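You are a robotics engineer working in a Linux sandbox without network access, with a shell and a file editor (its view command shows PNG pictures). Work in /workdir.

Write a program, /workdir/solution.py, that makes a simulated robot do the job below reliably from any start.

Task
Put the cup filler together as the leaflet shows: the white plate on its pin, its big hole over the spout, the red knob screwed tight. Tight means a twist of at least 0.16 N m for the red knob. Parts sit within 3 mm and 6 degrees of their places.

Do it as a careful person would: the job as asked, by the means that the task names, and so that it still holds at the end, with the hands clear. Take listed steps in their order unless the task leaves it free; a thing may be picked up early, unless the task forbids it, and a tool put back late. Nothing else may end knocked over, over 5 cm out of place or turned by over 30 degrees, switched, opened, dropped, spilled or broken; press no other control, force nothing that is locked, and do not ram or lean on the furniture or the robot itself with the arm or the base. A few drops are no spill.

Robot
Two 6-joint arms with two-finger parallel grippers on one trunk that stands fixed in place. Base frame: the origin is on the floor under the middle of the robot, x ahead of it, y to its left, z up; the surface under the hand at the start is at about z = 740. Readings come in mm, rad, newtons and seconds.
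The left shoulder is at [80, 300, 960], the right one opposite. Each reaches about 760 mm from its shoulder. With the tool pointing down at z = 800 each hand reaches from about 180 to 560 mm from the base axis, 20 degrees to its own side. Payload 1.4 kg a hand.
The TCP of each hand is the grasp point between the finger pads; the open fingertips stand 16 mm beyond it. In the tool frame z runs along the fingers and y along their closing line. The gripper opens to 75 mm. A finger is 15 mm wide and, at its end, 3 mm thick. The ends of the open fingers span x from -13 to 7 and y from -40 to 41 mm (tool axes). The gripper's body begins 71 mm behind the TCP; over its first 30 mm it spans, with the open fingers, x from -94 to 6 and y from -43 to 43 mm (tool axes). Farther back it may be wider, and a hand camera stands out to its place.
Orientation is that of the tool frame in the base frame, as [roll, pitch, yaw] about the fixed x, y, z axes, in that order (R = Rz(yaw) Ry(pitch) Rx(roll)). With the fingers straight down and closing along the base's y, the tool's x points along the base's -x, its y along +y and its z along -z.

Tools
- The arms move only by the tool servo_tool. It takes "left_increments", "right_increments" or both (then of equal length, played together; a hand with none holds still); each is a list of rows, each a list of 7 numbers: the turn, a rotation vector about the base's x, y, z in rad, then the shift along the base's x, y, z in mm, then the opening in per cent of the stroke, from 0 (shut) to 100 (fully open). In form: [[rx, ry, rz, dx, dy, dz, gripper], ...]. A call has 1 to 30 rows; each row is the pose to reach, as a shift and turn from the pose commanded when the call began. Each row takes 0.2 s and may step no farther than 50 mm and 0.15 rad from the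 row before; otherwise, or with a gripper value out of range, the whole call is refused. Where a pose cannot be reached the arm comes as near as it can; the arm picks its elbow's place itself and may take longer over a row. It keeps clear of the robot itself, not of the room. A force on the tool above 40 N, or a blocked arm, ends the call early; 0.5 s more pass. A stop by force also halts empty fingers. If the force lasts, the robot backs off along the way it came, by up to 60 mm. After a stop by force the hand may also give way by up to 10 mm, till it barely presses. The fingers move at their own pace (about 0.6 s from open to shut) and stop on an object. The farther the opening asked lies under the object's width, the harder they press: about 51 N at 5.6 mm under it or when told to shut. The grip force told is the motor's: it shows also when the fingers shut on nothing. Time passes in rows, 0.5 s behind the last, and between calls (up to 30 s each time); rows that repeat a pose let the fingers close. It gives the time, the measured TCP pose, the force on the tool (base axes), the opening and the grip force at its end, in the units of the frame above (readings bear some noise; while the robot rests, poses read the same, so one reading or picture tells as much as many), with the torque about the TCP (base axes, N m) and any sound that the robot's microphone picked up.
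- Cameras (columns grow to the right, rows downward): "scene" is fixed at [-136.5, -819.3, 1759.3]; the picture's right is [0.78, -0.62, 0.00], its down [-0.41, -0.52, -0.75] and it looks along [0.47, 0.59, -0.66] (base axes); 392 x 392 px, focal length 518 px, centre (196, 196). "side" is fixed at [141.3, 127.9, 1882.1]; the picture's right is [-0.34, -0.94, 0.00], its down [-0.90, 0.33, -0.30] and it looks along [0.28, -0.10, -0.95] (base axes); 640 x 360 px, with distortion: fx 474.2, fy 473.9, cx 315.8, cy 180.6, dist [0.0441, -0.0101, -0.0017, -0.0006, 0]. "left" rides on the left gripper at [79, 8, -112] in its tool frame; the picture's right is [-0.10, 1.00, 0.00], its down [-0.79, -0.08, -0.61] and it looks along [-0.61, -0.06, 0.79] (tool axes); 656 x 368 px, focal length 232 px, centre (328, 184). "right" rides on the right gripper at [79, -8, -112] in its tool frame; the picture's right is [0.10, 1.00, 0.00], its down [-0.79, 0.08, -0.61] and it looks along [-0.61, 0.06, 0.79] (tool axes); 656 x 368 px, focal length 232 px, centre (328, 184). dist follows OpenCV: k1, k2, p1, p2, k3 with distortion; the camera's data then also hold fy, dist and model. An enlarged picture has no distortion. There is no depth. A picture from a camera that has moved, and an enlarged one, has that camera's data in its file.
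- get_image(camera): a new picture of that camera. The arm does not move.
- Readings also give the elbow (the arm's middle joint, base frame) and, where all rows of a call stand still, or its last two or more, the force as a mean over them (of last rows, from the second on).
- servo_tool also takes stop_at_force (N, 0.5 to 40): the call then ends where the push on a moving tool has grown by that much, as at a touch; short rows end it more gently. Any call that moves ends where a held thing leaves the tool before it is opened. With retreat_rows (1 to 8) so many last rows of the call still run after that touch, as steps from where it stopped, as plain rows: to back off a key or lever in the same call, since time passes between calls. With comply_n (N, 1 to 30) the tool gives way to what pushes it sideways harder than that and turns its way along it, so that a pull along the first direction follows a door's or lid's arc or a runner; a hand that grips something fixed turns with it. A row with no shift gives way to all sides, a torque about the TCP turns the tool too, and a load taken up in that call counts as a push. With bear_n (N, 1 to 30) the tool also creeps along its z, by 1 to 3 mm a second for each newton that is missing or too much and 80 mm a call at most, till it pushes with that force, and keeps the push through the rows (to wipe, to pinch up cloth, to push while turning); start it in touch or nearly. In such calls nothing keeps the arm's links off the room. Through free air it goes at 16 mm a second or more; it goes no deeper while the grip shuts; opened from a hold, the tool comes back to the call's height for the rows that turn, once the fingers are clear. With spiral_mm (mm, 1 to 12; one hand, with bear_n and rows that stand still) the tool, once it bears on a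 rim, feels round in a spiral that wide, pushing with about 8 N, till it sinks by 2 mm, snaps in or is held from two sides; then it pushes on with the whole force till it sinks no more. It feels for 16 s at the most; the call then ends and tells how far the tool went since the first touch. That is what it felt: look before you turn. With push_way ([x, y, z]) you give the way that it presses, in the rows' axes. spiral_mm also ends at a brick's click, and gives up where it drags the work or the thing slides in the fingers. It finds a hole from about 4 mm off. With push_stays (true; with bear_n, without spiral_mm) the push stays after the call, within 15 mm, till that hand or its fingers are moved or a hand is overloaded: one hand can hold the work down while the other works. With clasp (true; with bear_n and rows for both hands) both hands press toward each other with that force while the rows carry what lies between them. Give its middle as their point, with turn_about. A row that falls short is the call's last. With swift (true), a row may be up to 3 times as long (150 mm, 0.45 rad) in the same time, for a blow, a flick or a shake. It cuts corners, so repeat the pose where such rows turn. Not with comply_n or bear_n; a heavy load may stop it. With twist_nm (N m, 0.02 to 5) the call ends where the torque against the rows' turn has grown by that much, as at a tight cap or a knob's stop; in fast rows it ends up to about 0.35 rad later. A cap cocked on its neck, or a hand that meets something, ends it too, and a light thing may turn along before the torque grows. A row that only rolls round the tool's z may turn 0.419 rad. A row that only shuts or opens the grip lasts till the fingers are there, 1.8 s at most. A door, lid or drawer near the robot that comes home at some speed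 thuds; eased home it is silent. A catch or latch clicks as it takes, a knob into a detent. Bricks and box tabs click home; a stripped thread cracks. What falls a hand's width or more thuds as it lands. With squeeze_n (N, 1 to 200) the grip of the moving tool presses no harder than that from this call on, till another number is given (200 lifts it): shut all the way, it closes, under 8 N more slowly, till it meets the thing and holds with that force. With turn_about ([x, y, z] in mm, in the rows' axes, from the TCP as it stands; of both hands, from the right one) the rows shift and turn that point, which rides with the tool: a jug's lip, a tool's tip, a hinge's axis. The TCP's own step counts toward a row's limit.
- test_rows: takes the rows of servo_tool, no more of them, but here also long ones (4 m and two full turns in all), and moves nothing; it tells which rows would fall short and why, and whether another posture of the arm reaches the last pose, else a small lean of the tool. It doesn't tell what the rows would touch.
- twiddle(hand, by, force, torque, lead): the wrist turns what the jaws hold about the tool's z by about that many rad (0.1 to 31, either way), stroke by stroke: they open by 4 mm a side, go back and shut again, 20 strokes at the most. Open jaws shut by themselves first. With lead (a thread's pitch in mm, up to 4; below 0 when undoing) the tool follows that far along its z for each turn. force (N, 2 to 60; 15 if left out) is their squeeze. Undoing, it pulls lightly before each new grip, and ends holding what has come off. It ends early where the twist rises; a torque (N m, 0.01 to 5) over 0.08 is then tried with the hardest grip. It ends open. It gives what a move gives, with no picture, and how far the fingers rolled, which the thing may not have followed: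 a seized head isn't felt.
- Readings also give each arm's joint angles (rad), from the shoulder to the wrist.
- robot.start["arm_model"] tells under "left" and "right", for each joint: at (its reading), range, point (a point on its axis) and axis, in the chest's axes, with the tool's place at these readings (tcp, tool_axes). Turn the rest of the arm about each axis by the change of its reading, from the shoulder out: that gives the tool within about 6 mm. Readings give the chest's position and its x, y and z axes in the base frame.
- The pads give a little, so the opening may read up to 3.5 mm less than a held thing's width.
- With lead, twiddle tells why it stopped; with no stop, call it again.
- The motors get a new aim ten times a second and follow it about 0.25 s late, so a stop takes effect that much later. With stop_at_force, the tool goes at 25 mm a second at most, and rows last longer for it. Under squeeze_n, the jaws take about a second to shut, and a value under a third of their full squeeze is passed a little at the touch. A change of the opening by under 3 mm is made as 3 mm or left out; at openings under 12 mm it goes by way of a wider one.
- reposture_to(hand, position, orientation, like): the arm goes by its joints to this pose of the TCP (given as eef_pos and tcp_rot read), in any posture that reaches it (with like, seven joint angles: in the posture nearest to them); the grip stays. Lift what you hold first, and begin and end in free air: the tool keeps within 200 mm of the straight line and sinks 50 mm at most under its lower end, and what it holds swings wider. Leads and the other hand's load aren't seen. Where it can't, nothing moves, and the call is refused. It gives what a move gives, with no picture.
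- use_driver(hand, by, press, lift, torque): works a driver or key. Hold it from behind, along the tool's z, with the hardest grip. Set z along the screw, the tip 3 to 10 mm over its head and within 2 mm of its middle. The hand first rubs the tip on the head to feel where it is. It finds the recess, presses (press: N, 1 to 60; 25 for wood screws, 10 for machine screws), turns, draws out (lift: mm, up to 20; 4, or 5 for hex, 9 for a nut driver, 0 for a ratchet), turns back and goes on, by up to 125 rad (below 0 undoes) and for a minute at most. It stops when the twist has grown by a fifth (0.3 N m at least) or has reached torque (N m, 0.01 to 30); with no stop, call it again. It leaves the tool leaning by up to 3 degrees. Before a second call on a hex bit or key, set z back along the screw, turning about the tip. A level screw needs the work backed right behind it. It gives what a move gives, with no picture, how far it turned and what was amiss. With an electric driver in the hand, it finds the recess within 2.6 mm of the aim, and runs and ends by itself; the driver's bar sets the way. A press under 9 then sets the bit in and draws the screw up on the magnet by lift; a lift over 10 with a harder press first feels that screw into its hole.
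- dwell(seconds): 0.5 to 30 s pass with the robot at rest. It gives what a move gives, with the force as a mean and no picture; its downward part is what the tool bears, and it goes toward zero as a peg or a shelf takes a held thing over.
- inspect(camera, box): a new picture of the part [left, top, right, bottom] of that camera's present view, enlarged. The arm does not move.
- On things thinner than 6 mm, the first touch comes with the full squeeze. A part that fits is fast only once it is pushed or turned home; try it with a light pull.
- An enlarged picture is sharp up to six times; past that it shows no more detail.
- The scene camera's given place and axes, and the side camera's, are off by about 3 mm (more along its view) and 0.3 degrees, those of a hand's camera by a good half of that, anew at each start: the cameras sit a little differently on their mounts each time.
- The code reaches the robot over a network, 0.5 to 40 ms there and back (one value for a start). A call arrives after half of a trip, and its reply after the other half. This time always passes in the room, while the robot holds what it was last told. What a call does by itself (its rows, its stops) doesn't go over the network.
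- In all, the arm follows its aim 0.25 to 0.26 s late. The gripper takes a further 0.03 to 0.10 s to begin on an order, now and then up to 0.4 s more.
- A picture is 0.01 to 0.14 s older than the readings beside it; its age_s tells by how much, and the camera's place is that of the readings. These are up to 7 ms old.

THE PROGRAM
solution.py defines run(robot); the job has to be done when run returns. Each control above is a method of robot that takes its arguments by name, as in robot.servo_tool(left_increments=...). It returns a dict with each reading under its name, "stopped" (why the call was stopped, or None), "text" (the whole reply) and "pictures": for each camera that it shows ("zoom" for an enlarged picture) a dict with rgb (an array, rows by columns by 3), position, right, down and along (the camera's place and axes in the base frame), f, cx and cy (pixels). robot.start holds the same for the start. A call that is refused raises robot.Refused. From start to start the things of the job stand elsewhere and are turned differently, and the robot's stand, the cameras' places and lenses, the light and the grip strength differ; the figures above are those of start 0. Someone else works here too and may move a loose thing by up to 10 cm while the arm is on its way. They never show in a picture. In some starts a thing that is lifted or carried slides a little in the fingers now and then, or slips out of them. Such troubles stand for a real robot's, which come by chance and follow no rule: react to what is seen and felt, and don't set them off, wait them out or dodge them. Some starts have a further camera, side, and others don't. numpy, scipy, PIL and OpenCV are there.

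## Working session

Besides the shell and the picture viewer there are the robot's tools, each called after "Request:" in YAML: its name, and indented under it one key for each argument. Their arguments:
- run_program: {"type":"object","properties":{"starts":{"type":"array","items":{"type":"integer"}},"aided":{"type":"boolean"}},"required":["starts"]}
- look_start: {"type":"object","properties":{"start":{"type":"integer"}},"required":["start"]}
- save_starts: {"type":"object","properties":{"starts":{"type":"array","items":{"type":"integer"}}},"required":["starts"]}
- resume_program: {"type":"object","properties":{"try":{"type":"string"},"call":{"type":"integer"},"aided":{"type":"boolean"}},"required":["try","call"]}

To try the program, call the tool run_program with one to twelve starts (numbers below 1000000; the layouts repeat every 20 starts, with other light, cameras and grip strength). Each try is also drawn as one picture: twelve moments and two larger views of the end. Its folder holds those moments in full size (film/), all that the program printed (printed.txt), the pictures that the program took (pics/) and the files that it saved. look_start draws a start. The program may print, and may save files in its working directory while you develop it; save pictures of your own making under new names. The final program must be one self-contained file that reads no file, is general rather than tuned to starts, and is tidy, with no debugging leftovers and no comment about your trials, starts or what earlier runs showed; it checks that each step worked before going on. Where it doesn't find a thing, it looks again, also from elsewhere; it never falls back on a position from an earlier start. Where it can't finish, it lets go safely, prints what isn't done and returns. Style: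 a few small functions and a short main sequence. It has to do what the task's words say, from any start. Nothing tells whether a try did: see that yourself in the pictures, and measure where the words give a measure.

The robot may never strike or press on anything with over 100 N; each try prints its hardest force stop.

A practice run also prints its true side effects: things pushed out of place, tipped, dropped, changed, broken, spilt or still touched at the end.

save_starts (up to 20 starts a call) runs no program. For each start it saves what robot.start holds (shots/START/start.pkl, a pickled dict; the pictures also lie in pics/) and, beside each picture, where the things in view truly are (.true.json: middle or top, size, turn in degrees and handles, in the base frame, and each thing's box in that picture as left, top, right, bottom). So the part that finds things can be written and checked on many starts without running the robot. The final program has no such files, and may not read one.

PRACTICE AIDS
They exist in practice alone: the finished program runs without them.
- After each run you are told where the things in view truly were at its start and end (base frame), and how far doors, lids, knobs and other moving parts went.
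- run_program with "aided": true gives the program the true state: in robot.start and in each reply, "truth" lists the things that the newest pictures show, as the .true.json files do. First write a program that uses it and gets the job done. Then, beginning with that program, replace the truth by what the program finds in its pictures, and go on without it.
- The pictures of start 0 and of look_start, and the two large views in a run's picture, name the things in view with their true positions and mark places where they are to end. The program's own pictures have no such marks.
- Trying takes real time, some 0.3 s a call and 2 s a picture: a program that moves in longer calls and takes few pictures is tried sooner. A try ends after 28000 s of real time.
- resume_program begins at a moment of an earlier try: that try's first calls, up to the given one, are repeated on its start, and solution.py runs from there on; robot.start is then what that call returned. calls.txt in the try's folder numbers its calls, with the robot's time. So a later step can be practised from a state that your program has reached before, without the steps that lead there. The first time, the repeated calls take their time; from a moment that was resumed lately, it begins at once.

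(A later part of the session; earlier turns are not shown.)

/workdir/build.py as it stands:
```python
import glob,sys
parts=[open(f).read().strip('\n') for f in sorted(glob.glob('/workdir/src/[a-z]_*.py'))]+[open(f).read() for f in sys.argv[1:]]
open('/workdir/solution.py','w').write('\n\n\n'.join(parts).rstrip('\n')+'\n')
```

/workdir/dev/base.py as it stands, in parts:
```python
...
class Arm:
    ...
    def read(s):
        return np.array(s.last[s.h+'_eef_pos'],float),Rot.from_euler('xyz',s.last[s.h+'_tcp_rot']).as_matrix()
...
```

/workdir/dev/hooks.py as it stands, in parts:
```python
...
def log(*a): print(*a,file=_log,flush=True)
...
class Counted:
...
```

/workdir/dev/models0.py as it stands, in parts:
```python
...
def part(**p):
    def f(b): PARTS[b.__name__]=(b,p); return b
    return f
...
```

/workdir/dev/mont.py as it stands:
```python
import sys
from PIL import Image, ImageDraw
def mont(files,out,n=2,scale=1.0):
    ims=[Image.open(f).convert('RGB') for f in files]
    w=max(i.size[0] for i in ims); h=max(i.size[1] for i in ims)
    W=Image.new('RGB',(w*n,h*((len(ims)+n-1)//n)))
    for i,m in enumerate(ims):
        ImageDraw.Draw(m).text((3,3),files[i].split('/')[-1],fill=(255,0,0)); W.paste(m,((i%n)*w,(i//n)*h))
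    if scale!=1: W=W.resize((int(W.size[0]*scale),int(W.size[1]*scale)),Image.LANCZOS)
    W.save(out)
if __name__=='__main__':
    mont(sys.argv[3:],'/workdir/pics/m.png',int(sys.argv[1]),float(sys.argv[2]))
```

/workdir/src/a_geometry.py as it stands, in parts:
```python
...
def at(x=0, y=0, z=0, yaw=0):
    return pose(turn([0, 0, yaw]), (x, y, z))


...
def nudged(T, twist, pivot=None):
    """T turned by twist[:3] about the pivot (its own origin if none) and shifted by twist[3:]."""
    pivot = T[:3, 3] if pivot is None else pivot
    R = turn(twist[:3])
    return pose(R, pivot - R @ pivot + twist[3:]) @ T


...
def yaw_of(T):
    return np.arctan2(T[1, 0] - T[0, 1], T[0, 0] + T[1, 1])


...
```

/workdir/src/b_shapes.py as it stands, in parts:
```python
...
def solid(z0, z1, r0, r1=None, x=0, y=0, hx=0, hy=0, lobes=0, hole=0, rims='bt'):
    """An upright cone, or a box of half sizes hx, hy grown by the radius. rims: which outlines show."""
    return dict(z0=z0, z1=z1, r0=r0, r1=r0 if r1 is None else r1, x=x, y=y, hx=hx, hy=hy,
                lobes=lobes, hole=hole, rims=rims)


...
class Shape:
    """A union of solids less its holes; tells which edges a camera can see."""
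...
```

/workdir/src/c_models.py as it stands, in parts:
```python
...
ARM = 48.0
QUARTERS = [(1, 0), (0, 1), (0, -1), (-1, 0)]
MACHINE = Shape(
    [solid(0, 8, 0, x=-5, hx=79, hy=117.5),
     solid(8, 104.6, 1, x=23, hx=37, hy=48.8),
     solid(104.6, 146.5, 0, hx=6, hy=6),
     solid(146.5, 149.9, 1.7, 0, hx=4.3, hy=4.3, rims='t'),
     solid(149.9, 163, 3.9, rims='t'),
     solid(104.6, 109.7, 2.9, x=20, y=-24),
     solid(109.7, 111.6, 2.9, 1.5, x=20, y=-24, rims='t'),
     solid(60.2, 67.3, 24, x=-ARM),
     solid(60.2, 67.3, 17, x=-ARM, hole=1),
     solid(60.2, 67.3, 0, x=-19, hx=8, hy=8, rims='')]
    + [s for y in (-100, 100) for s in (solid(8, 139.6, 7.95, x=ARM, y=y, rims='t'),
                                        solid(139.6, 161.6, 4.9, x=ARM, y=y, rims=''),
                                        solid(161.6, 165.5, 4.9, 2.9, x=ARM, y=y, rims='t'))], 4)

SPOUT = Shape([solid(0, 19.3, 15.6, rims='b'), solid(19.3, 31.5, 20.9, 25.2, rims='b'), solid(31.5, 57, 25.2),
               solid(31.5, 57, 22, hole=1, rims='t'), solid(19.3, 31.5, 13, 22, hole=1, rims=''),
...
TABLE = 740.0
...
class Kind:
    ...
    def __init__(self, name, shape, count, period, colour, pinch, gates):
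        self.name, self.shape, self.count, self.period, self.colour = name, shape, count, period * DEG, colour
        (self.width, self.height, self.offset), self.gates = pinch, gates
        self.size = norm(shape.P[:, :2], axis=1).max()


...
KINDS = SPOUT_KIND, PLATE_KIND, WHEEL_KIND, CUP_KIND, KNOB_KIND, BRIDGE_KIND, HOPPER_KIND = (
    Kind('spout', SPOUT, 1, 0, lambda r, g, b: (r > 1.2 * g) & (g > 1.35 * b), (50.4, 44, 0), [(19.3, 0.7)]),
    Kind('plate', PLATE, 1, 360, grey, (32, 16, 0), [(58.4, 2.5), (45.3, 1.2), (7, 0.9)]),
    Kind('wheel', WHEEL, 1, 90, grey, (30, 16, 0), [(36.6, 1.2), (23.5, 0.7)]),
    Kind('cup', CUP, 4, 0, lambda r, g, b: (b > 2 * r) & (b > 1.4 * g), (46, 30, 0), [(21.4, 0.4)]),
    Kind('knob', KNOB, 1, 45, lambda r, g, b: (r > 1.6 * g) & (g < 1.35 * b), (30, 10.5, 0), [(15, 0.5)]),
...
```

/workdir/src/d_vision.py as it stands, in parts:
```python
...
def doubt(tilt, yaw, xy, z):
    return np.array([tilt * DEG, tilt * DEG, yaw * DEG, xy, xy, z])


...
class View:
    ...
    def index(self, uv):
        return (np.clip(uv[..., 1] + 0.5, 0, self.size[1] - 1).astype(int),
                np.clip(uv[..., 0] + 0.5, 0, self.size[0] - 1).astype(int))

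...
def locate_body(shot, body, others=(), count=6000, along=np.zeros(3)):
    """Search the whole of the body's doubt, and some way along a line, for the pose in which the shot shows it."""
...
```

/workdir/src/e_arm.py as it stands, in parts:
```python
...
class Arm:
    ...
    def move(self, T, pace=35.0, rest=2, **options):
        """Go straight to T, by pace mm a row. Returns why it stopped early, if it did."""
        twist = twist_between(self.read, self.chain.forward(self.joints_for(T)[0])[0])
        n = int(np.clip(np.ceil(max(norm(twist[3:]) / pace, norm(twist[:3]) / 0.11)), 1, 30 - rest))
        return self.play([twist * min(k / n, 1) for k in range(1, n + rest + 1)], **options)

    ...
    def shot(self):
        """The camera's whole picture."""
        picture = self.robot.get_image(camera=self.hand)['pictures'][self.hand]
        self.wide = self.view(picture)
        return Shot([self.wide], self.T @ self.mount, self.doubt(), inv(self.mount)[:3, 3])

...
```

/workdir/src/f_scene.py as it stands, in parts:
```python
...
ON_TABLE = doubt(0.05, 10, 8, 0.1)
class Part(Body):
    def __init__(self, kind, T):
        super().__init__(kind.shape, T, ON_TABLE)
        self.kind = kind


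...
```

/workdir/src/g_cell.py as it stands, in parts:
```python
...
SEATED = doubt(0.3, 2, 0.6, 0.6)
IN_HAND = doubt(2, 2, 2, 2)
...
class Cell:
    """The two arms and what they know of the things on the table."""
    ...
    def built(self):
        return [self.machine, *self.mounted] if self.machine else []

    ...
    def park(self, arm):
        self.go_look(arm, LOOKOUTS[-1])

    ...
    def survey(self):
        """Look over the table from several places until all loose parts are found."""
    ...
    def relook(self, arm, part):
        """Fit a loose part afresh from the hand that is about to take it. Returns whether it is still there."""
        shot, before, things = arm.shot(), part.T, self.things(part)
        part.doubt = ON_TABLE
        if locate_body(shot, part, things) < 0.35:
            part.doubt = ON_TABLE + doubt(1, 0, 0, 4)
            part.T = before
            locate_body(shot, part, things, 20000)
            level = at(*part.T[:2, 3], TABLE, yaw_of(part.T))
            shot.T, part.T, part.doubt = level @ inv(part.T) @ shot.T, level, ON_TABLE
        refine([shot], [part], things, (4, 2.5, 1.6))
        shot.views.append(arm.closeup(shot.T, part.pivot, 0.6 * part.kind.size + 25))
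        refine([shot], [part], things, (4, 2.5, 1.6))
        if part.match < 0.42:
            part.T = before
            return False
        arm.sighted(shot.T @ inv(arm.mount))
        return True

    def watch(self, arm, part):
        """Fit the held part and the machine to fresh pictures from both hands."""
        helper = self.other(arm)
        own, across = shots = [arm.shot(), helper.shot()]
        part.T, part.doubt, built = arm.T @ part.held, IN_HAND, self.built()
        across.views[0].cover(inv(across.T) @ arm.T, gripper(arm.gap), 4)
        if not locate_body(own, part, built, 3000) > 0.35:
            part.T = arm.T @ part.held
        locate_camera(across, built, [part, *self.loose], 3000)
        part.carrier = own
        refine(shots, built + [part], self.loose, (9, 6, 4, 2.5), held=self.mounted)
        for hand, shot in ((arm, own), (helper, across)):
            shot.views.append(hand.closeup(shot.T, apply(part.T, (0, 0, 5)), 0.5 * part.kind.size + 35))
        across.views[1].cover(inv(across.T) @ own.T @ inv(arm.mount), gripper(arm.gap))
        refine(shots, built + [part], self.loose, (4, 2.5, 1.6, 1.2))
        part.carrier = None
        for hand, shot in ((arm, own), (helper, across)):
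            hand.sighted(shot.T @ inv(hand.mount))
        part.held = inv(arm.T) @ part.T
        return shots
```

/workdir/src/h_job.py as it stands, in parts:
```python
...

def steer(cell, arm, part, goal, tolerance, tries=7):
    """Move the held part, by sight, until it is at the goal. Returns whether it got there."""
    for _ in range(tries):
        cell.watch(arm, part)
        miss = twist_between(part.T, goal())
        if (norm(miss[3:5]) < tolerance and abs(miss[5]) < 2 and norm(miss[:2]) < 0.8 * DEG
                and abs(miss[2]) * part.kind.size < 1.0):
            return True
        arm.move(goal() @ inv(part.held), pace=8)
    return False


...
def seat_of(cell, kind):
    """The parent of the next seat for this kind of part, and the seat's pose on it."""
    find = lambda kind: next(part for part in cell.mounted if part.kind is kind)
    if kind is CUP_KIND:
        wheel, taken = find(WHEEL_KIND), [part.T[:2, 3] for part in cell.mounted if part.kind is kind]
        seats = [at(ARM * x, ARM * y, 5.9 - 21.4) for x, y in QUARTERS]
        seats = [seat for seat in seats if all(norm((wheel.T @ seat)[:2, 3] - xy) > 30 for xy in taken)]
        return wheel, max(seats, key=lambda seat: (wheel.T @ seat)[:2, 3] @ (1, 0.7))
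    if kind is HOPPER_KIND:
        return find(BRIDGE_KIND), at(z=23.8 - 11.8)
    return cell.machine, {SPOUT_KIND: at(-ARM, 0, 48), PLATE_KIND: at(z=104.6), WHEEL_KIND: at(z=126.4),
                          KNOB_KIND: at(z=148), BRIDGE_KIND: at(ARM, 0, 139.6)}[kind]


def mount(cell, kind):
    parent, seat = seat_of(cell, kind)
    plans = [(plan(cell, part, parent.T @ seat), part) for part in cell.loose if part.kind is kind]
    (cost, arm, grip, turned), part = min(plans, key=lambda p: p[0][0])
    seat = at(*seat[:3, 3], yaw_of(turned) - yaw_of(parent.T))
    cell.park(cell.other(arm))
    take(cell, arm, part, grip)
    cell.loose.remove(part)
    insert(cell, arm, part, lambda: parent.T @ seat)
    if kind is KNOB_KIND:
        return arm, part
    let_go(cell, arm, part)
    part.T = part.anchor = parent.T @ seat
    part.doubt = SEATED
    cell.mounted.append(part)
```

```bash
cd /workdir; cat > dev/ed.py <<'E'
def sub(f,a,b,n=1):
    f='/workdir/'+f; s=open(f).read(); assert a in s,(f,a); assert n==0 or s.count(a)==n,(f,a,s.count(a)); open(f,'w').write(s.replace(a,b))
def between(f,a,b,new):
    f='/workdir/'+f; s=open(f).read(); i=s.index(a); j=s.index(b,i) if b else len(s); open(f,'w').write(s[:i]+new+s[j:])
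E
cd dev; python3 - <<'E'
from ed import *
between('src/c_models.py','MACHINE = Shape(','SPOUT = ','''MACHINE = Shape(
    [solid(0, 5.5, 0, x=-5, hx=79, hy=117.5),
     solid(5.5, 102.1, 1, x=23, hx=37, hy=48.8),
     solid(102.1, 144, 0, hx=6, hy=6),
     solid(144, 147.4, 1.7, 0, hx=4.3, hy=4.3, rims='t'),
     solid(147.4, 160.5, 3.9, rims='t'),
     solid(102.1, 107.2, 2.9, x=20, y=-24),
     solid(107.2, 109.1, 2.9, 1.5, x=20, y=-24, rims='t'),
     solid(57.7, 64.8, 24, x=-ARM),
     solid(57.7, 64.8, 17, x=-ARM, hole=1),
     solid(57.7, 64.8, 0, x=-19, hx=8, hy=8, rims='')]
    + [s for y in (-100, 100) for s in (solid(5.5, 137.1, 7.95, x=ARM, y=y, rims='t'),
                                        solid(137.1, 159.1, 4.9, x=ARM, y=y, rims=''),
                                        solid(159.1, 163, 4.9, 2.9, x=ARM, y=y, rims='t'))], 4)
''')
sub('src/c_models.py',"solid(31.5, 57, 25.2),","solid(31.5, 57, 25.2, rims='t'),")
sub('src/h_job.py',"at(-ARM, 0, 48), PLATE_KIND: at(z=104.6), WHEEL_KIND: at(z=126.4)","at(-ARM, 0, 45.5), PLATE_KIND: at(z=102.1), WHEEL_KIND: at(z=123.9)")
sub('src/h_job.py',"at(z=148), BRIDGE_KIND: at(ARM, 0, 139.6)","at(z=145.5), BRIDGE_KIND: at(ARM, 0, 137.1)")
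sub('src/f_scene.py','''        super().__init__(kind.shape, T, ON_TABLE)
        self.kind = kind
''','''        super().__init__(kind.shape, T)
        self.kind, self.held = kind, None
        self.unsure(ON_TABLE)

    def unsure(self, doubt):
        self.doubt = doubt * (1, 1, 1 if self.kind.period else 1e-3, 1, 1, 1)
''')
sub('src/g_cell.py','''        part.doubt = ON_TABLE
        if locate_body(shot, part, things) < 0.35:
            part.doubt = ON_TABLE + doubt(1, 0, 0, 4)
            part.T = before
            locate_body(shot, part, things, 20000)
            level = at(*part.T[:2, 3], TABLE, yaw_of(part.T))
            shot.T, part.T, part.doubt = level @ inv(part.T) @ shot.T, level, ON_TABLE
''','''        part.unsure(ON_TABLE + doubt(1, 0, 0, 3))
        locate_body(shot, part, things, 15000)
        level = at(*part.T[:2, 3], TABLE, yaw_of(part.T))
        shot.T, part.T = level @ inv(part.T) @ shot.T, level
        shot.anchor = arm.T @ arm.mount
        part.unsure(ON_TABLE * 3)
''')
sub('src/g_cell.py','''        part.T, part.doubt, built = arm.T @ part.held, IN_HAND, self.built()
''','''        part.T, built = arm.T @ part.held, self.built()
        part.unsure(IN_HAND)
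''')
sub('src/h_job.py',"    part.doubt = SEATED\n","    part.unsure(SEATED)\n")
sub('src/h_job.py',"tolerance, tries=7)","tolerance, tries=4)")
sub('src/h_job.py',"        arm.move(goal() @ inv(part.held), pace=8)\n","        gain = 1 if norm(miss[3:]) > 3 else 0.6\n        arm.move(nudged(part.T, gain * miss) @ inv(part.held), pace=8)\n")
E
cd ..; cat > dev/x2.py <<'E'
def run(robot):
    cell=Cell(Counted(robot))
    try:
        cell.survey()
        for kind in KINDS[:4]+(CUP_KIND,)*3+KINDS[5:]:
            try: mount(cell,kind)
            except Trouble as e:
                log('TROUBLE',e); cell.survey(); mount(cell,kind)
        for a in cell.arms: cell.park(a)
    except Exception: log(traceback.format_exc()); print(traceback.format_exc()[-300:])
E
python3 build.py dev/hooks.py dev/x2.py
```

```text
(no output)
```

Request:
run_program:
  starts: [2,3]

```text
start 2: the program ran to its end; ended at 513 s after 520 calls; force stops 0; side effects: none; picture: runs/009_start2/film.png
truly, at the start (base frame, mm): orange spout middle [396.0, 156.0, 768.0], turned -57.0 degrees; white slide plate middle [589.0, 257.0, 751.0], turned -95.0 degrees; cup wheel middle [589.0, -157.0, 751.0], turned -103.0 degrees; blue dosing cup middle [330.0, -86.0, 758.0], turned -109.0 degrees; blue dosing cup middle [411.0, -220.0, 758.0], turned -99.0 degrees; blue dosing cup middle [330.0, -289.0, 758.0], turned -91.0 degrees; blue dosing cup middle [422.0, -309.0, 758.0], turned -113.0 degrees; black bridge middle [525.0, 465.0, 752.0], turned -14.0 degrees; steel hopper middle [635.0, -348.0, 786.0], turned -58.0 degrees; red knob middle [408.0, 246.0, 750.0], turned -59.0 degrees; blue clamp frame middle [555.0, -540.0, 758.0], turned -90.0 degrees;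 thumb nut middle [455.0, -580.0, 746.0], turned -90.0 degrees; frame rest middle [555.0, -540.0, 748.0], turned -90.0 degrees; cup filler leaflet middle [806.0, 101.0, 873.0], turned -90.0 degrees
truly, at the end (base frame, mm): orange spout middle [482.0, 39.0, 814.0], turned -56.0 degrees; white slide plate middle [530.0, 41.0, 856.0], turned -90.0 degrees; cup wheel middle [530.0, 40.0, 878.0], turned -90.0 degrees; blue dosing cup middle [577.0, 41.0, 870.0], turned -108.0 degrees; blue dosing cup middle [530.0, -8.0, 870.0], turned -100.0 degrees; blue dosing cup middle [482.0, 39.0, 870.0], turned -89.0 degrees; blue dosing cup middle [526.0, 86.0, 884.0], turned -109.0 degrees; black bridge middle [578.0, 40.0, 891.0], turned -90.0 degrees; steel hopper middle [635.0, -348.0, 786.0], turned -58.0 degrees; red knob middle [408.0, 246.0, 750.0], turned -59.0 degrees; cup filler leaflet middle [806.0, 101.0, 873.0], turned -90.0 degrees
t):
  File "solution.py", line 1132, in run
    try: mount(cell,kind)
         ~~~~~^^^^^^^^^^^
  File "solution.py", line 1042, in mount
    (cost, arm, grip, turned), part = min(plans, key=lambda p: p[0][0])
    ^^^^^^^^^^^^^^^^^^^^^^^^^
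ValueError: not enough values to unpack (expected 4, got 1)

start 3: the program ran to its end; ended at 427 s after 466 calls; force stops 0; side effects: none; picture: runs/009_start3/film.png
truly, at the start (base frame, mm): orange spout middle [366.0, 201.0, 768.0], turned -75.0 degrees; white slide plate middle [573.0, 275.0, 751.0], turned -85.0 degrees; cup wheel middle [600.0, -207.0, 751.0], turned -91.0 degrees; blue dosing cup middle [381.0, -107.0, 758.0], turned -88.0 degrees; blue dosing cup middle [459.0, -109.0, 758.0], turned -79.0 degrees; blue dosing cup middle [477.0, -219.0, 758.0], turned -78.0 degrees; blue dosing cup middle [467.0, -300.0, 758.0], turned -120.0 degrees; black bridge middle [538.0, 427.0, 752.0], turned 3.0 degrees; steel hopper middle [656.0, -370.0, 786.0], turned -92.0 degrees; red knob middle [415.0, 327.0, 750.0], turned -84.0 degrees; blue clamp frame middle [555.0, -540.0, 758.0], turned -90.0 degrees; thumb nut middle [455.0, -580.0, 746.0], turned -90.0 degrees; frame rest middle [555.0, -540.0, 748.0], turned -90.0 degrees
truly, at the end (base frame, mm): orange spout middle [482.0, 39.0, 814.0], turned -75.0 degrees; white slide plate middle [530.0, 40.0, 856.0], turned -90.0 degrees; cup wheel middle [530.0, 40.0, 878.0], turned -90.0 degrees; blue dosing cup middle [578.0, 41.0, 870.0], turned -89.0 degrees; blue dosing cup middle [530.0, 88.0, 870.0], turned -79.0 degrees; blue dosing cup middle [531.0, -7.0, 870.0], turned -77.0 degrees; blue dosing cup middle [482.0, 40.0, 870.0], turned -119.0 degrees; black bridge middle [578.0, 40.0, 891.0], turned -90.0 degrees; steel hopper middle [656.0, -370.0, 786.0], turned -92.0 degrees; red knob middle [415.0, 327.0, 750.0], turned -84.0 degrees; cup filler leaflet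 middle [800.0, 79.0, 873.0], turned -88.0 degrees
t):
  File "solution.py", line 1132, in run
    try: mount(cell,kind)
         ~~~~~^^^^^^^^^^^
  File "solution.py", line 1042, in mount
    (cost, arm, grip, turned), part = min(plans, key=lambda p: p[0][0])
    ^^^^^^^^^^^^^^^^^^^^^^^^^
ValueError: not enough values to unpack (expected 4, got 1)
```

```bash
cd /workdir/runs; cat > ../dev/lg.sh <<'E'
#!/bin/bash
# compact view of a log: lg.sh run from to
sed -n "/$2/,/$3/p" /workdir/runs/$1/log.txt | sed -e 's/  */ /g' -e 's/\[ /[/g' -e 's/ \]/]/g' -e "s/'//g" -e 's/ at \[[^]]*\]//' -e 's/\.\([] ]\)/\1/g' | cut -c1-${4:-170}
E
chmod +x ../dev/lg.sh; grep -E 'plan|TROUBLE' 009_start2/log.txt | cut -c1-100; ../dev/lg.sh 009_start2 'plan plate .58..[0-9]* 31' 'plan cup' | grep -v ' n[0-9]* by.*d\[.*[0-9][0-9][0-9]' | head -70
```

```text
plan spout [391.1 153.6] cost 0 left lean 25 head -7 -7 0.3s
plan plate [583.8 249.6] cost 7 left lean 25 head -30 -26 0.3s
plan wheel [ 579.2 -165.8] cost 23 right lean 40 head 0 13 1.8s
plan cup [321.7 -88.1] cost 57 left lean 35 head -30 -30 6.0s
plan cup [ 412.6 -318. ] cost 78 right lean 45 head 15 15 3.2s
plan cup [ 401.6 -226.9] cost 78 right lean 45 head 15 15 3.5s
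plan cup [ 317.9 -295.9] cost 79 right lean 45 head 52 15 3.3s
plan cup [ 412.6 -318. ] cost 134 right lean 45 head 60 60 3.0s
plan cup [ 401.6 -226.9] cost 134 right lean 45 head 60 60 3.3s
plan cup [ 317.9 -295.9] cost 134 right lean 45 head 60 60 2.9s
plan cup [ 401.6 -226.9] cost 59 right lean 35 head 60 60 2.7s
plan cup [ 317.9 -295.9] cost 59 right lean 35 head 60 60 2.4s
plan cup [ 317.9 -295.9] cost 52 right lean 30 head 23 23 2.3s
plan bridge [527.  460.9] cost 41 left lean 40 head 23 -53 1.6s
TROUBLE the bridge is no longer where it was
plan bridge [473.6 488.3] cost 41 left lean 40 head 22 -50 1.6s
plan hopper [ 624.4 -354.2] none
    (cost, arm, grip, turned), part = min(plans, key=lambda p: p[0][0])
```

View /workdir/runs/009_start2/film.png

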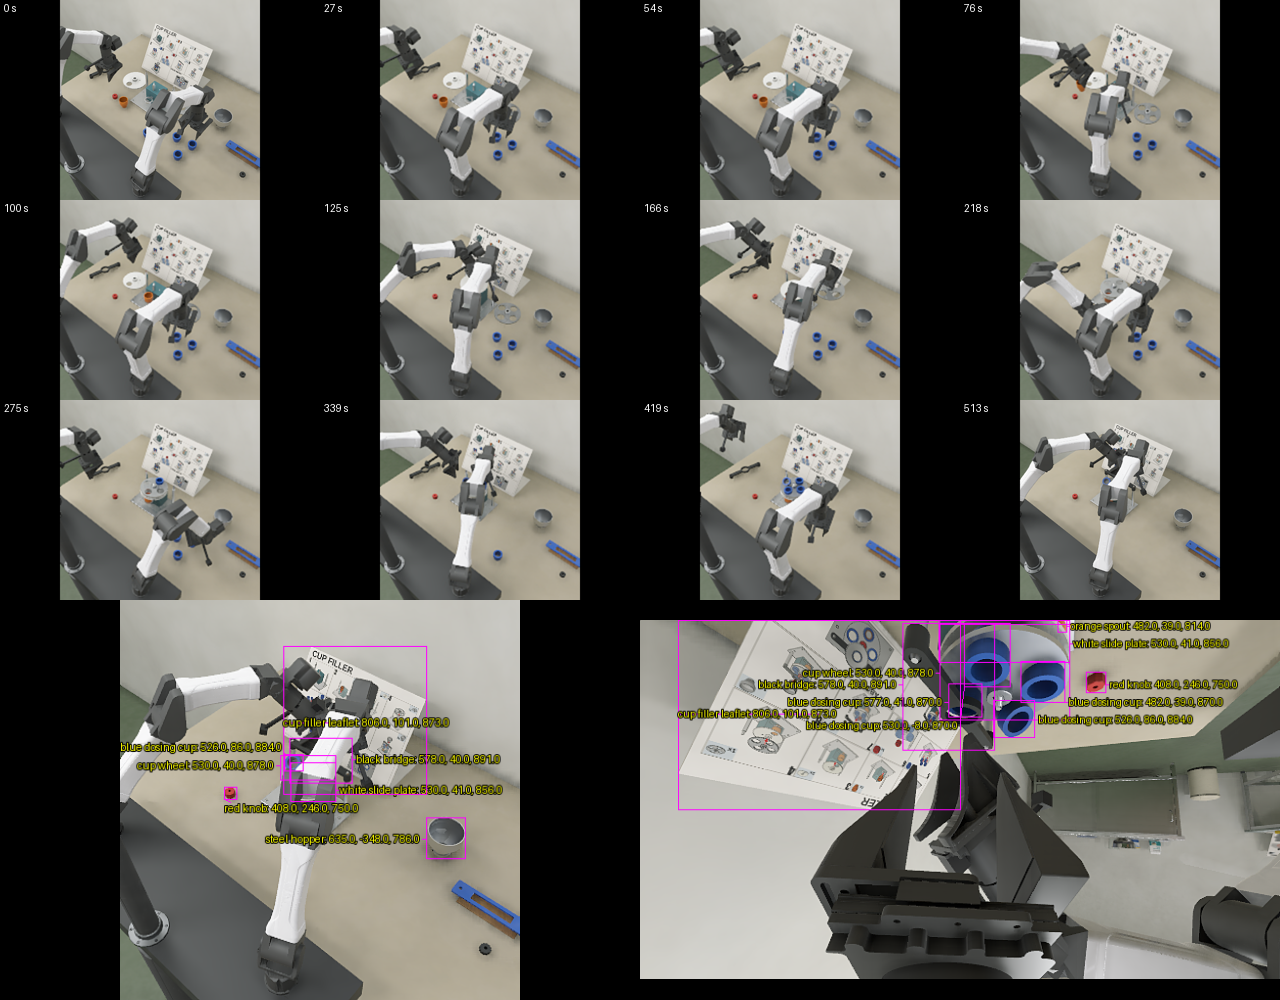

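```bash
cd /workdir/runs; cat > ../dev/lg.py <<'E'
import sys,re
# lg.py run kind[#k] [all]: the log of one mount
run,kind=sys.argv[1:3]; L=open(f'/workdir/runs/{run}/log.txt').read().split('\n')
secs=[];prev=False
for l in L:
    p=l.startswith('plan')
    if p and not prev: secs.append([])
    prev=p
    if secs: secs[-1].append(l)
for want in kind.split(','):
  name,_,k=want.partition('#')
  for i,s in enumerate([s for s in secs if s[0].split()[1]==name]):
    if k and i!=int(k): continue
    on='all' in sys.argv
    for l in s:
        if 'watch' in l: on=True
        if not on and l.startswith('    #'): continue
        l=re.sub(r' +',' ',l).replace('[ ','[').replace(' ]',']').replace("'",'').replace(',','')
        l=re.sub(r' at \[[^]]*\]','',l); l=re.sub(r'\.(?=[] ])','',l); l=l.replace('-0 ','0 ').replace('-0]','0]')
        if 'short' in sys.argv:
            l=re.sub(r' \| arm w\[[^]]*\] d\[[^]]*\]','',l); l=re.sub(r' obs.*','',l); l=re.sub(r' by w\[[^]]*\]','',l); l=re.sub(r' M\[.*?\]','',l)
        print(l[:230])
E
python3 ../dev/lg.py 009_start2 'plate,wheel,cup#1' short
```

```text
plan plate [583.8 249.6] cost 7 left lean 25 head -30 -26 0.3s
 relook v009 True 0.87/440 part w[0 0 -0.3] d[7.3 -2 0] arm w[-0.4 -0.3 0] d[0 0 -0.8]
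 relook v010 True 0.85/420 part w[0 0 -0.2] d[0.2 -0.8 0] arm w[0.1 0 0] d[0 0 0.2]
 relook v011 True 0.87/432 part w[0 0 -0.1] d[0 -0.7 0] arm w[-0.1 0 0] d[0 0 0.1]
 watch v012 m0.84/778 cams [0.84 0.74] OFF w[0.1 0.2 -0.5] d[1.9 4 67.4] slip w[0 0.2 -0.5] d[1.5 2.9 -0.1]
 #105 l n4 d[-2.2 -3.9 -5.1] lag [0.2 -0.1 -2.7] F[4.1 -2.2 -0.7] gap 31.4 
 watch v013 m0.85/766 cams [0.83 0.74] OFF w[0.2 0.2 0.7] d[1.1 2.2 59.5] slip w[0 0 0] d[0 0 0]
 #110 l n3 d[-1.1 -2.1 2.9] lag [0.4 1.3 1.1] F[4.4 -1.7 -0.3] gap 31.4 
 watch v014 m0.85/769 cams [0.85 0.74] OFF w[0 -0.4 0.4] d[0.8 1.3 63.5] slip w[0 0 0] d[0 0 0]
 #115 l n5 d[-0.9 -1.2 -14.2] lag [1.1 -1.5 0.2] F[-1.4 0.3 -1.9] gap 31.4 
 watch v015 m0.84/762 cams [0.85 0.74] OFF w[-0.1 -0.2 0] d[0.6 -1.2 49.9] slip w[0 0 0] d[0 0 0]
 #120 l n3 d[-0.3 0.7 -0.3] lag [0.1 0.6 -0.3] F[3.4 -2.1 -0.8] gap 31.4 
 watch v016 m0.85/763 cams [0.84 0.76] OFF w[0 -0.1 -0.1] d[-0.2 -0.8 48.8] slip w[0 0 0] d[0 0 0]
 #125 l n9 d[-0.6 1.2 -37.8] lag [0.1 -0.2 3] F[2.6 -1.6 -0.1] gap 31.4 
 watch v017 m0.86/719 cams [0.78 0.79] OFF w[-0.1 -0.2 -0.1] d[-0.9 -0.1 14] slip w[0 0.1 -0.1] d[0 0 0]
 #130 l n3 d[1 0.1 -3] lag [0.3 -0.1 1.5] F[-3.9 0.9 -1.1] gap 31.4 
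 watch v018 m0.88/719 cams [0.81 0.78] OFF w[-0.2 0.2 -0.2] d[-0.1 -0.7 13.2] slip w[0 0 0] d[0 0 0]
 #135 l n3 d[0 0.4 -1.3] lag [0.1 0.4 0.5] F[-1.3 0.0 -1.0] gap 31.4 
 watch v019 m0.88/715 cams [0.80 0.79] OFF w[-0.1 0.3 -0.1] d[0 0 12.3] slip w[0 0 0] d[0 0 0]
 #140 l n6 d[-0.4 0 -10.3] lag [-0.4 -0.5 -0.8] F[3.7 -1.7 4.0] gap 31.4 
 watch v020 m0.90/696 cams [0.87 0.82] OFF w[-0.1 -0.1 -0.1] d[-0.2 0.6 1.5] slip w[0 0 0] d[0 0 0]
 #145 l n3 d[0.3 -0.6 -0.5] lag [-0.2 0.6 0.5] F[3.7 -2.4 3.2] gap 31.4 
 watch v021 m0.89/696 cams [0.87 0.82] OFF w[-0.1 -0.1 -0.1] d[-0.2 0.6 1.5] slip w[0 0 0] d[0 0 0]
 #150 l n3 d[0 0 0] lag [-0.2 -0.3 0.2] F[-0.7 0.3 -0.3] gap 41.4 
 #151 l n6 d[1 -0.3 45] lag [0.4 -1.6 -2.1] F[-3.5 1.9 0.3] gap 41.4 
plan wheel [579.2 -165.8] cost 23 right lean 40 head 0 13 1.8s
 relook v022 True 0.85/746 part w[0 0 -0.2] d[5.3 3.5 0.1] arm w[0 -0.4 0] d[0 0 -0.7]
 relook v023 True 0.83/759 part w[0 0 0.2] d[-0.6 2.7 0] arm w[0 -0.1 0] d[0 0 0.6]
 relook v024 True 0.79/689 part w[0 0 0] d[0.1 0.1 0] arm w[0.1 0 0] d[0 0 0.3]
 watch v025 m0.84/1288 cams [0.79 0.84] OFF w[-0.9 0.1 0] d[5.1 -5.1 42.1] slip w[0 0 -0.1] d[0.3 -0.8 0]
 #175 r n4 d[-5.3 4.5 -1.7] lag [1 0.7 1.8] F[2.8 2.5 -1.4] gap 29.1 
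 watch v026 m0.83/1281 cams [0.78 0.85] OFF w[-0.2 0 -0.4] d[1.7 -0.8 41.9] slip w[0 0 0] d[0 0 0]
 #180 r n3 d[-1.1 0.4 -0.8] lag [-0.3 0.1 -0.8] F[4.1 2.4 -2.5] gap 29.1 
 watch v027 m0.83/1282 cams [0.77 0.84] OFF w[0 -0.2 -0.2] d[0.4 -0.4 40.4] slip w[0 0 0] d[0 0 0]
 #185 r n5 d[-0.6 0.1 -12.8] lag [0.5 -1.3 -0.1] F[-1.5 -1.2 -1.9] gap 29.1 
 watch v028 m0.80/1267 cams [0.77 0.80] OFF w[0.2 -0.1 0] d[-0.9 0.1 28.1] slip w[0 0 0] d[0 0 0]
 #190 r n3 d[0.6 0 -0.3] lag [0.7 1.2 1.9] F[-3.2 -2.3 -3.1] gap 29.1 
 watch v029 m0.80/1270 cams [0.76 0.80] OFF w[0.4 -0.4 0] d[0.6 1.3 29.8] slip w[0 0 0] d[0 0 0]
 #195 r n3 d[-0.2 -0.7 -1.3] lag [-0.2 -0.2 0.8] F[0.8 -0.1 -1.2] gap 29.1 
 watch v030 m0.81/1266 cams [0.77 0.80] OFF w[0.1 -0.2 0.1] d[-0.1 0.5 29] slip w[0 0 0] d[0 0 0]
 #200 r n6 d[-0.1 -0.6 -10.4] lag [0.2 -0.4 -0.4] F[2.8 1.5 -1.6] gap 29.1 
 watch v031 m0.81/1249 cams [0.76 0.80] OFF w[0.1 0.1 0.1] d[-0.4 -0.2 18.2] slip w[0 0 0] d[0 0 0]
 #205 r n8 d[0.1 0 -17.2] lag [-0.7 1 1.7] F[-0.3 0.0 -0.8] gap 29.1 
 watch v032 m0.82/1217 cams [0.71 0.82] OFF w[0.3 0.1 -0.2] d[-0.5 0 3.3] slip w[0 0 -0.1] d[0 0 0]
 #210 r n3 d[0 0 0] lag [2.2 0.7 0.9] F[-0.1 1.6 -0.6] gap 39.0 
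 #211 r n6 d[1.2 0.7 45] lag [2 0.9 0.4] F[0.5 0.2 -0.9] gap 39.0 
plan cup [412.6 -318] cost 134 right lean 45 head 60 60 3.0s
plan cup [401.6 -226.9] cost 134 right lean 45 head 60 60 3.3s
plan cup [317.9 -295.9] cost 134 right lean 45 head 60 60 2.9s
 relook v043 True 0.67/294 part w[0 0 0] d[4.9 4.4 0] arm w[0.4 -0.7 0] d[0.1 0.1 -0.3]
 relook v044 True 0.60/298 part w[0 0 0] d[1.4 2.3 0] arm w[-0.2 0 0] d[0 0 1.3]
 relook v045 True 0.60/282 part w[0 0 0] d[0 0.2 0] arm w[0.2 0 0] d[0 0 -0.2]
 watch v046 m0.49/348 cams [0.31 0.70] OFF w[2.4 -0.5 0] d[9.5 3.9 49.6] slip w[-0.3 -0.2 0] d[2.4 -0.1 0]
 #290 r n7 d[-9.9 -2.9 -23.9] lag [1.6 -0.4 1] F[-2.0 -2.8 0.0] gap 44.8 
 watch v047 m0.49/336 cams [0.25 0.73] OFF w[0.7 0.3 0] d[1.4 -1.3 25.8] slip w[0 0 0] d[0.1 0 0]
 #295 r n3 d[-0.8 0.9 -0.2] lag [0.2 0 -0.2] F[2.0 1.6 3.0] gap 44.8 
 watch v048 m0.52/329 cams [0.26 0.75] OFF w[1.1 1 0] d[0.6 -1.2 25.5] slip w[0 0.1 0] d[0.1 0.2 0]
 #300 r n3 d[-0.6 1.2 0] lag [-0.1 0.5 0.3] F[-0.9 0.5 1.3] gap 44.8 
 watch v049 m0.50/333 cams [0.27 0.74] OFF w[0.8 0.4 0] d[0.9 -0.2 25.3] slip w[0 0 0] d[-0.2 -0.5 0.1]
 #305 r n3 d[-0.3 0.6 0.2] lag [0 0.7 -0.6] F[-3.3 -3.7 0.8] gap 44.8 
 watch v050 m0.49/326 cams [0.26 0.75] OFF w[0.4 -0.2 0] d[0.7 0.3 25] slip w[-0.2 0 0] d[-0.6 -1.9 0.3]
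 #310 r n3 d[0.1 0.1 0.4] lag [0.3 0.1 -0.9] F[-5.6 -4.6 -0.7] gap 44.8 
 #311 r n5 d[-0.5 -0.2 -7.8] lag [1.8 2.3 7.1] F[4.6 2.2 8.0] gap 44.8 
 watch v051 m0.47/323 cams [0.26 0.74] OFF w[0.1 -0.4 0] d[1.8 2.2 24.8] slip w[-0.2 0.1 0] d[-0.4 -1.2 0.2]
 #316 r n10 d[-1.4 -1.5 -23.4] lag [9.3 10.4 18] F[-3.9 -2.9 14.9] gap 44.8 
 watch v052 m0.44/315 cams [0.26 0.68] OFF w[0.5 -0.9 0] d[10.7 11.3 22] slip w[-2.3 1.1 0] d[-0.8 -1.7 0.1]
 #321 r n3 d[0 0 0] lag [-5.8 -4.9 -17.1] F[4.1 1.9 5.0] gap 54.7 
 #322 r n6 d[1.9 1.2 45.5] lag [-9.1 -9 -11.8] F[3.0 2.1 -1.3] gap 54.7 
```

```bash
cd /workdir/runs/009_start2; python3 ../../dev/mont.py 1 1 v050.jpg v037.jpg; python3 ../../dev/lg.py 009_start2 'cup#0,cup#2,cup#3' short | grep -v relook | cut -c1-120
```

```text
plan cup [321.7 -88.1] cost 57 left lean 35 head -30 -30 6.0s
plan cup [412.6 -318] cost 78 right lean 45 head 15 15 3.2s
plan cup [401.6 -226.9] cost 78 right lean 45 head 15 15 3.5s
plan cup [317.9 -295.9] cost 79 right lean 45 head 52 15 3.3s
 watch v036 m0.46/357 cams [0.34 0.66] OFF w[-1 -0.2 0] d[1.1 5.6 32.3] slip w[0 0.2 0] d[0.1 1.7 0.3]
 #234 l n4 d[-0.9 -6.4 -6.9] lag [0.1 -1.3 3.7] F[-3.9 2.5 0.2] gap 44.5 
 watch v037 m0.53/357 cams [0.68 0.68] OFF w[1.6 -0.2 0] d[-1.2 2 27.6] slip w[0.3 0 0] d[-0.5 0.8 0.3]
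 #239 l n3 d[1.3 -0.8 -2] lag [-1.4 1.1 -3.2] F[4.3 -2.1 0.7] gap 44.5 
 watch v038 m0.56/348 cams [0.70 0.69] OFF w[0.7 0 0] d[-2.4 -0.5 21.5] slip w[0 -0.1 0] d[0.1 0 0]
 #244 l n3 d[2.4 0.9 3.9] lag [0.3 -0.4 0] F[-2.5 1.1 -1.6] gap 44.5 
 watch v039 m0.54/357 cams [0.69 0.68] OFF w[0 -0.3 0] d[0.3 -0.3 25.6] slip w[0.1 -0.1 0] d[0 0.1 0]
 #249 l n3 d[-0.1 0.2 -0.1] lag [0.2 -0.2 0.3] F[-1.2 0.4 -1.4] gap 44.5 
 watch v040 m0.54/357 cams [0.69 0.68] OFF w[0 -0.2 0] d[0.4 -0.3 25.7] slip w[0 0 0] d[0 0 0]
 #254 l n3 d[-0.1 0.2 -0.2] lag [0 0.3 1.8] F[-3.4 1.7 -0.8] gap 44.5 
 #255 l n6 d[-0.3 -0.2 -10.9] lag [0.5 -1 -0.8] F[-3.2 1.7 -1.3] gap 44.5 
 watch v041 m0.70/263 cams [0.73 0.71] OFF w[-0.3 0.6 0] d[0.4 -0.5 16] slip w[-0.4 0.3 0] d[-0.3 -0.4 0]
 #260 l n8 d[-1.1 0.4 -15.1] lag [-0.7 -0.6 0.4] F[4.4 -2.6 0.4] gap 44.5 
 watch v042 m0.79/200 cams [0.75 0.73] OFF w[-0.4 0.2 0] d[-0.2 0.2 1.8] slip w[0 0 0] d[-0.1 -0.1 0]
 #265 l n3 d[0 0 0] lag [0 -0.4 -0.2] F[1.4 -0.4 0.4] gap 54.3 
 #266 l n6 d[1.1 -0.3 45] lag [0.4 0.2 0.6] F[-2.9 1.6 -1.0] gap 54.3 
plan cup [401.6 -226.9] cost 59 right lean 35 head 60 60 2.7s
plan cup [317.9 -295.9] cost 59 right lean 35 head 60 60 2.4s
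 watch v056 m0.57/373 cams [0.24 0.60] OFF w[-3.3 -0.1 0] d[1.5 1.6 39.4] slip w[0.3 -0.3 0] d[2 2 -1.1]
 #347 r n5 d[-2 -4.3 -14.3] lag [-1.1 0.5 -0.4] F[3.7 1.8 1.1] gap 44.5 
 watch v057 m0.54/359 cams [0.30 0.59] OFF w[-2 0.2 0] d[2.1 -5.4 25.4] slip w[-0.5 0.4 0] d[-1.4 -3 1.1]
 #352 r n3 d[-2.1 3.6 -0.1] lag [1 -0.9 -0.4] F[3.8 1.9 1.0] gap 44.5 
 watch v058 m0.47/340 cams [0.38 0.56] OFF w[0.4 1.5 0] d[4.5 -3.7 24.9] slip w[-0.2 0.5 0] d[-1.4 -1.6 0.7]
 #357 r n3 d[-6 3 0] lag [-0.3 0.9 -0.6] F[3.5 0.6 0.5] gap 44.5 
 watch v059 m0.49/341 cams [0.38 0.54] OFF w[1.5 -0.5 0] d[0.7 -0.2 25.3] slip w[0.1 -0.2 0] d[0.4 0.3 -0.1]
 #362 r n3 d[-0.1 0.4 0.1] lag [-1.1 -1.4 1.4] F[-3.5 -0.9 -0.3] gap 44.5 
 watch v060 m0.49/348 cams [0.42 0.55] OFF w[1.8 0.5 0] d[0.1 -0.4 26] slip w[0.1 0 0] d[0.5 0.8 -0.3]
 #367 r n3 d[0 0.8 -0.3] lag [-0.4 0.5 -0.3] F[-3.5 -1.4 0.8] gap 44.5 
 #368 r n5 d[0.2 -0.1 -9] lag [1.1 0.7 0.8] F[-0.4 0.1 1.3] gap 44.5 
 watch v061 m0.59/253 cams [0.43 0.57] OFF w[0.2 -0.2 0] d[0.1 -0.2 17.8] slip w[-0.5 -0.3 0] d[-0.5 -1.6 0.5]
 #373 r n8 d[-0.2 -0.1 -16.7] lag [0.2 0.6 2.3] F[1.6 1.1 5.0] gap 44.5 
 watch v062 m0.59/223 cams [0.45 0.54] OFF w[0.7 -0.3 0] d[2 1.2 2.1] slip w[0.2 -0.2 0] d[0.9 1.2 -0.4]
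 #378 r n3 d[0 0 0] lag [-0.2 0.4 -1] F[0.9 -0.2 3.1] gap 54.3 
 #379 r n6 d[1.2 0.4 44.9] lag [-0.2 -1.1 -2.4] F[0.3 -0.5 -1.0] gap 54.3 
plan cup [317.9 -295.9] cost 52 right lean 30 head 23 23 2.3s
 watch v067 m0.49/366 cams [0.73 0.58] OFF w[0.2 -0.2 0] d[7.2 -1.7 28.3] slip w[0 0.2 0] d[-1.1 -1.2 0.5]
 #406 r n4 d[-7.2 1.4 -2.9] lag [0 -1.2 1.2] F[4.0 2.2 0.3] gap 44.8 
 watch v068 m0.48/358 cams [0.74 0.59] OFF w[0.7 0.1 0] d[2.2 -2.5 26.1] slip w[0.4 -0.1 0] d[0.9 0.7 -0.4]
 #411 r n3 d[-2.1 2.8 -0.7] lag [-0.4 0.9 -0.1] F[1.9 0.9 0.0] gap 44.8 
 watch v069 m0.52/348 cams [0.73 0.60] OFF w[-0.1 0 0] d[-1.6 1 26.1] slip w[-0.4 0.1 0] d[-1.1 -0.9 0.6]
 #416 r n3 d[0.9 -0.7 -0.5] lag [0.2 0 0.9] F[-1.0 -0.9 -1.0] gap 44.8 
 watch v070 m0.52/346 cams [0.73 0.60] OFF w[-0.2 -0.1 0] d[-1.2 1.1 26.7] slip w[0 0 0] d[0 0 0]
 #421 r n3 d[0.7 -0.7 -0.8] lag [0.2 0.5 0.3] F[-1.8 -0.8 -0.7] gap 44.8 
 watch v071 m0.53/352 cams [0.75 0.60] OFF w[0.2 0 0] d[-0.6 1 26.2] slip w[0 0 0] d[0 0 0]
 #426 r n3 d[0.3 -0.6 -0.5] lag [-0.2 -0.7 -0.6] F[0.5 1.8 0.2] gap 44.8 
 #427 r n5 d[0.2 0.2 -8.7] lag [-0.2 -0.2 0.9] F[1.0 1.5 -0.1] gap 44.8 
 watch v072 m0.70/252 cams [0.75 0.62] OFF w[0.1 0 0] d[-0.3 -0.3 17] slip w[0 0 0] d[-0.1 0 0]
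 #432 r n8 d[0 0.1 -16] lag [0.2 -0.2 2.5] F[0.1 1.1 0.7] gap 44.8 
 watch v073 m0.68/240 cams [0.72 0.61] OFF w[0.1 -0.1 0] d[-0.3 -0.1 4] slip w[0 0.1 0] d[-0.2 -0.1 0]
 #437 r n3 d[0 0 0] lag [-0.4 -0.2 -1.7] F[1.1 -0.5 0.8] gap 54.9 
 #438 r n6 d[1.2 0.8 45.1] lag [-0.2 1.9 1.2] F[-2.7 -2.5 -1.7] gap 54.9 
```

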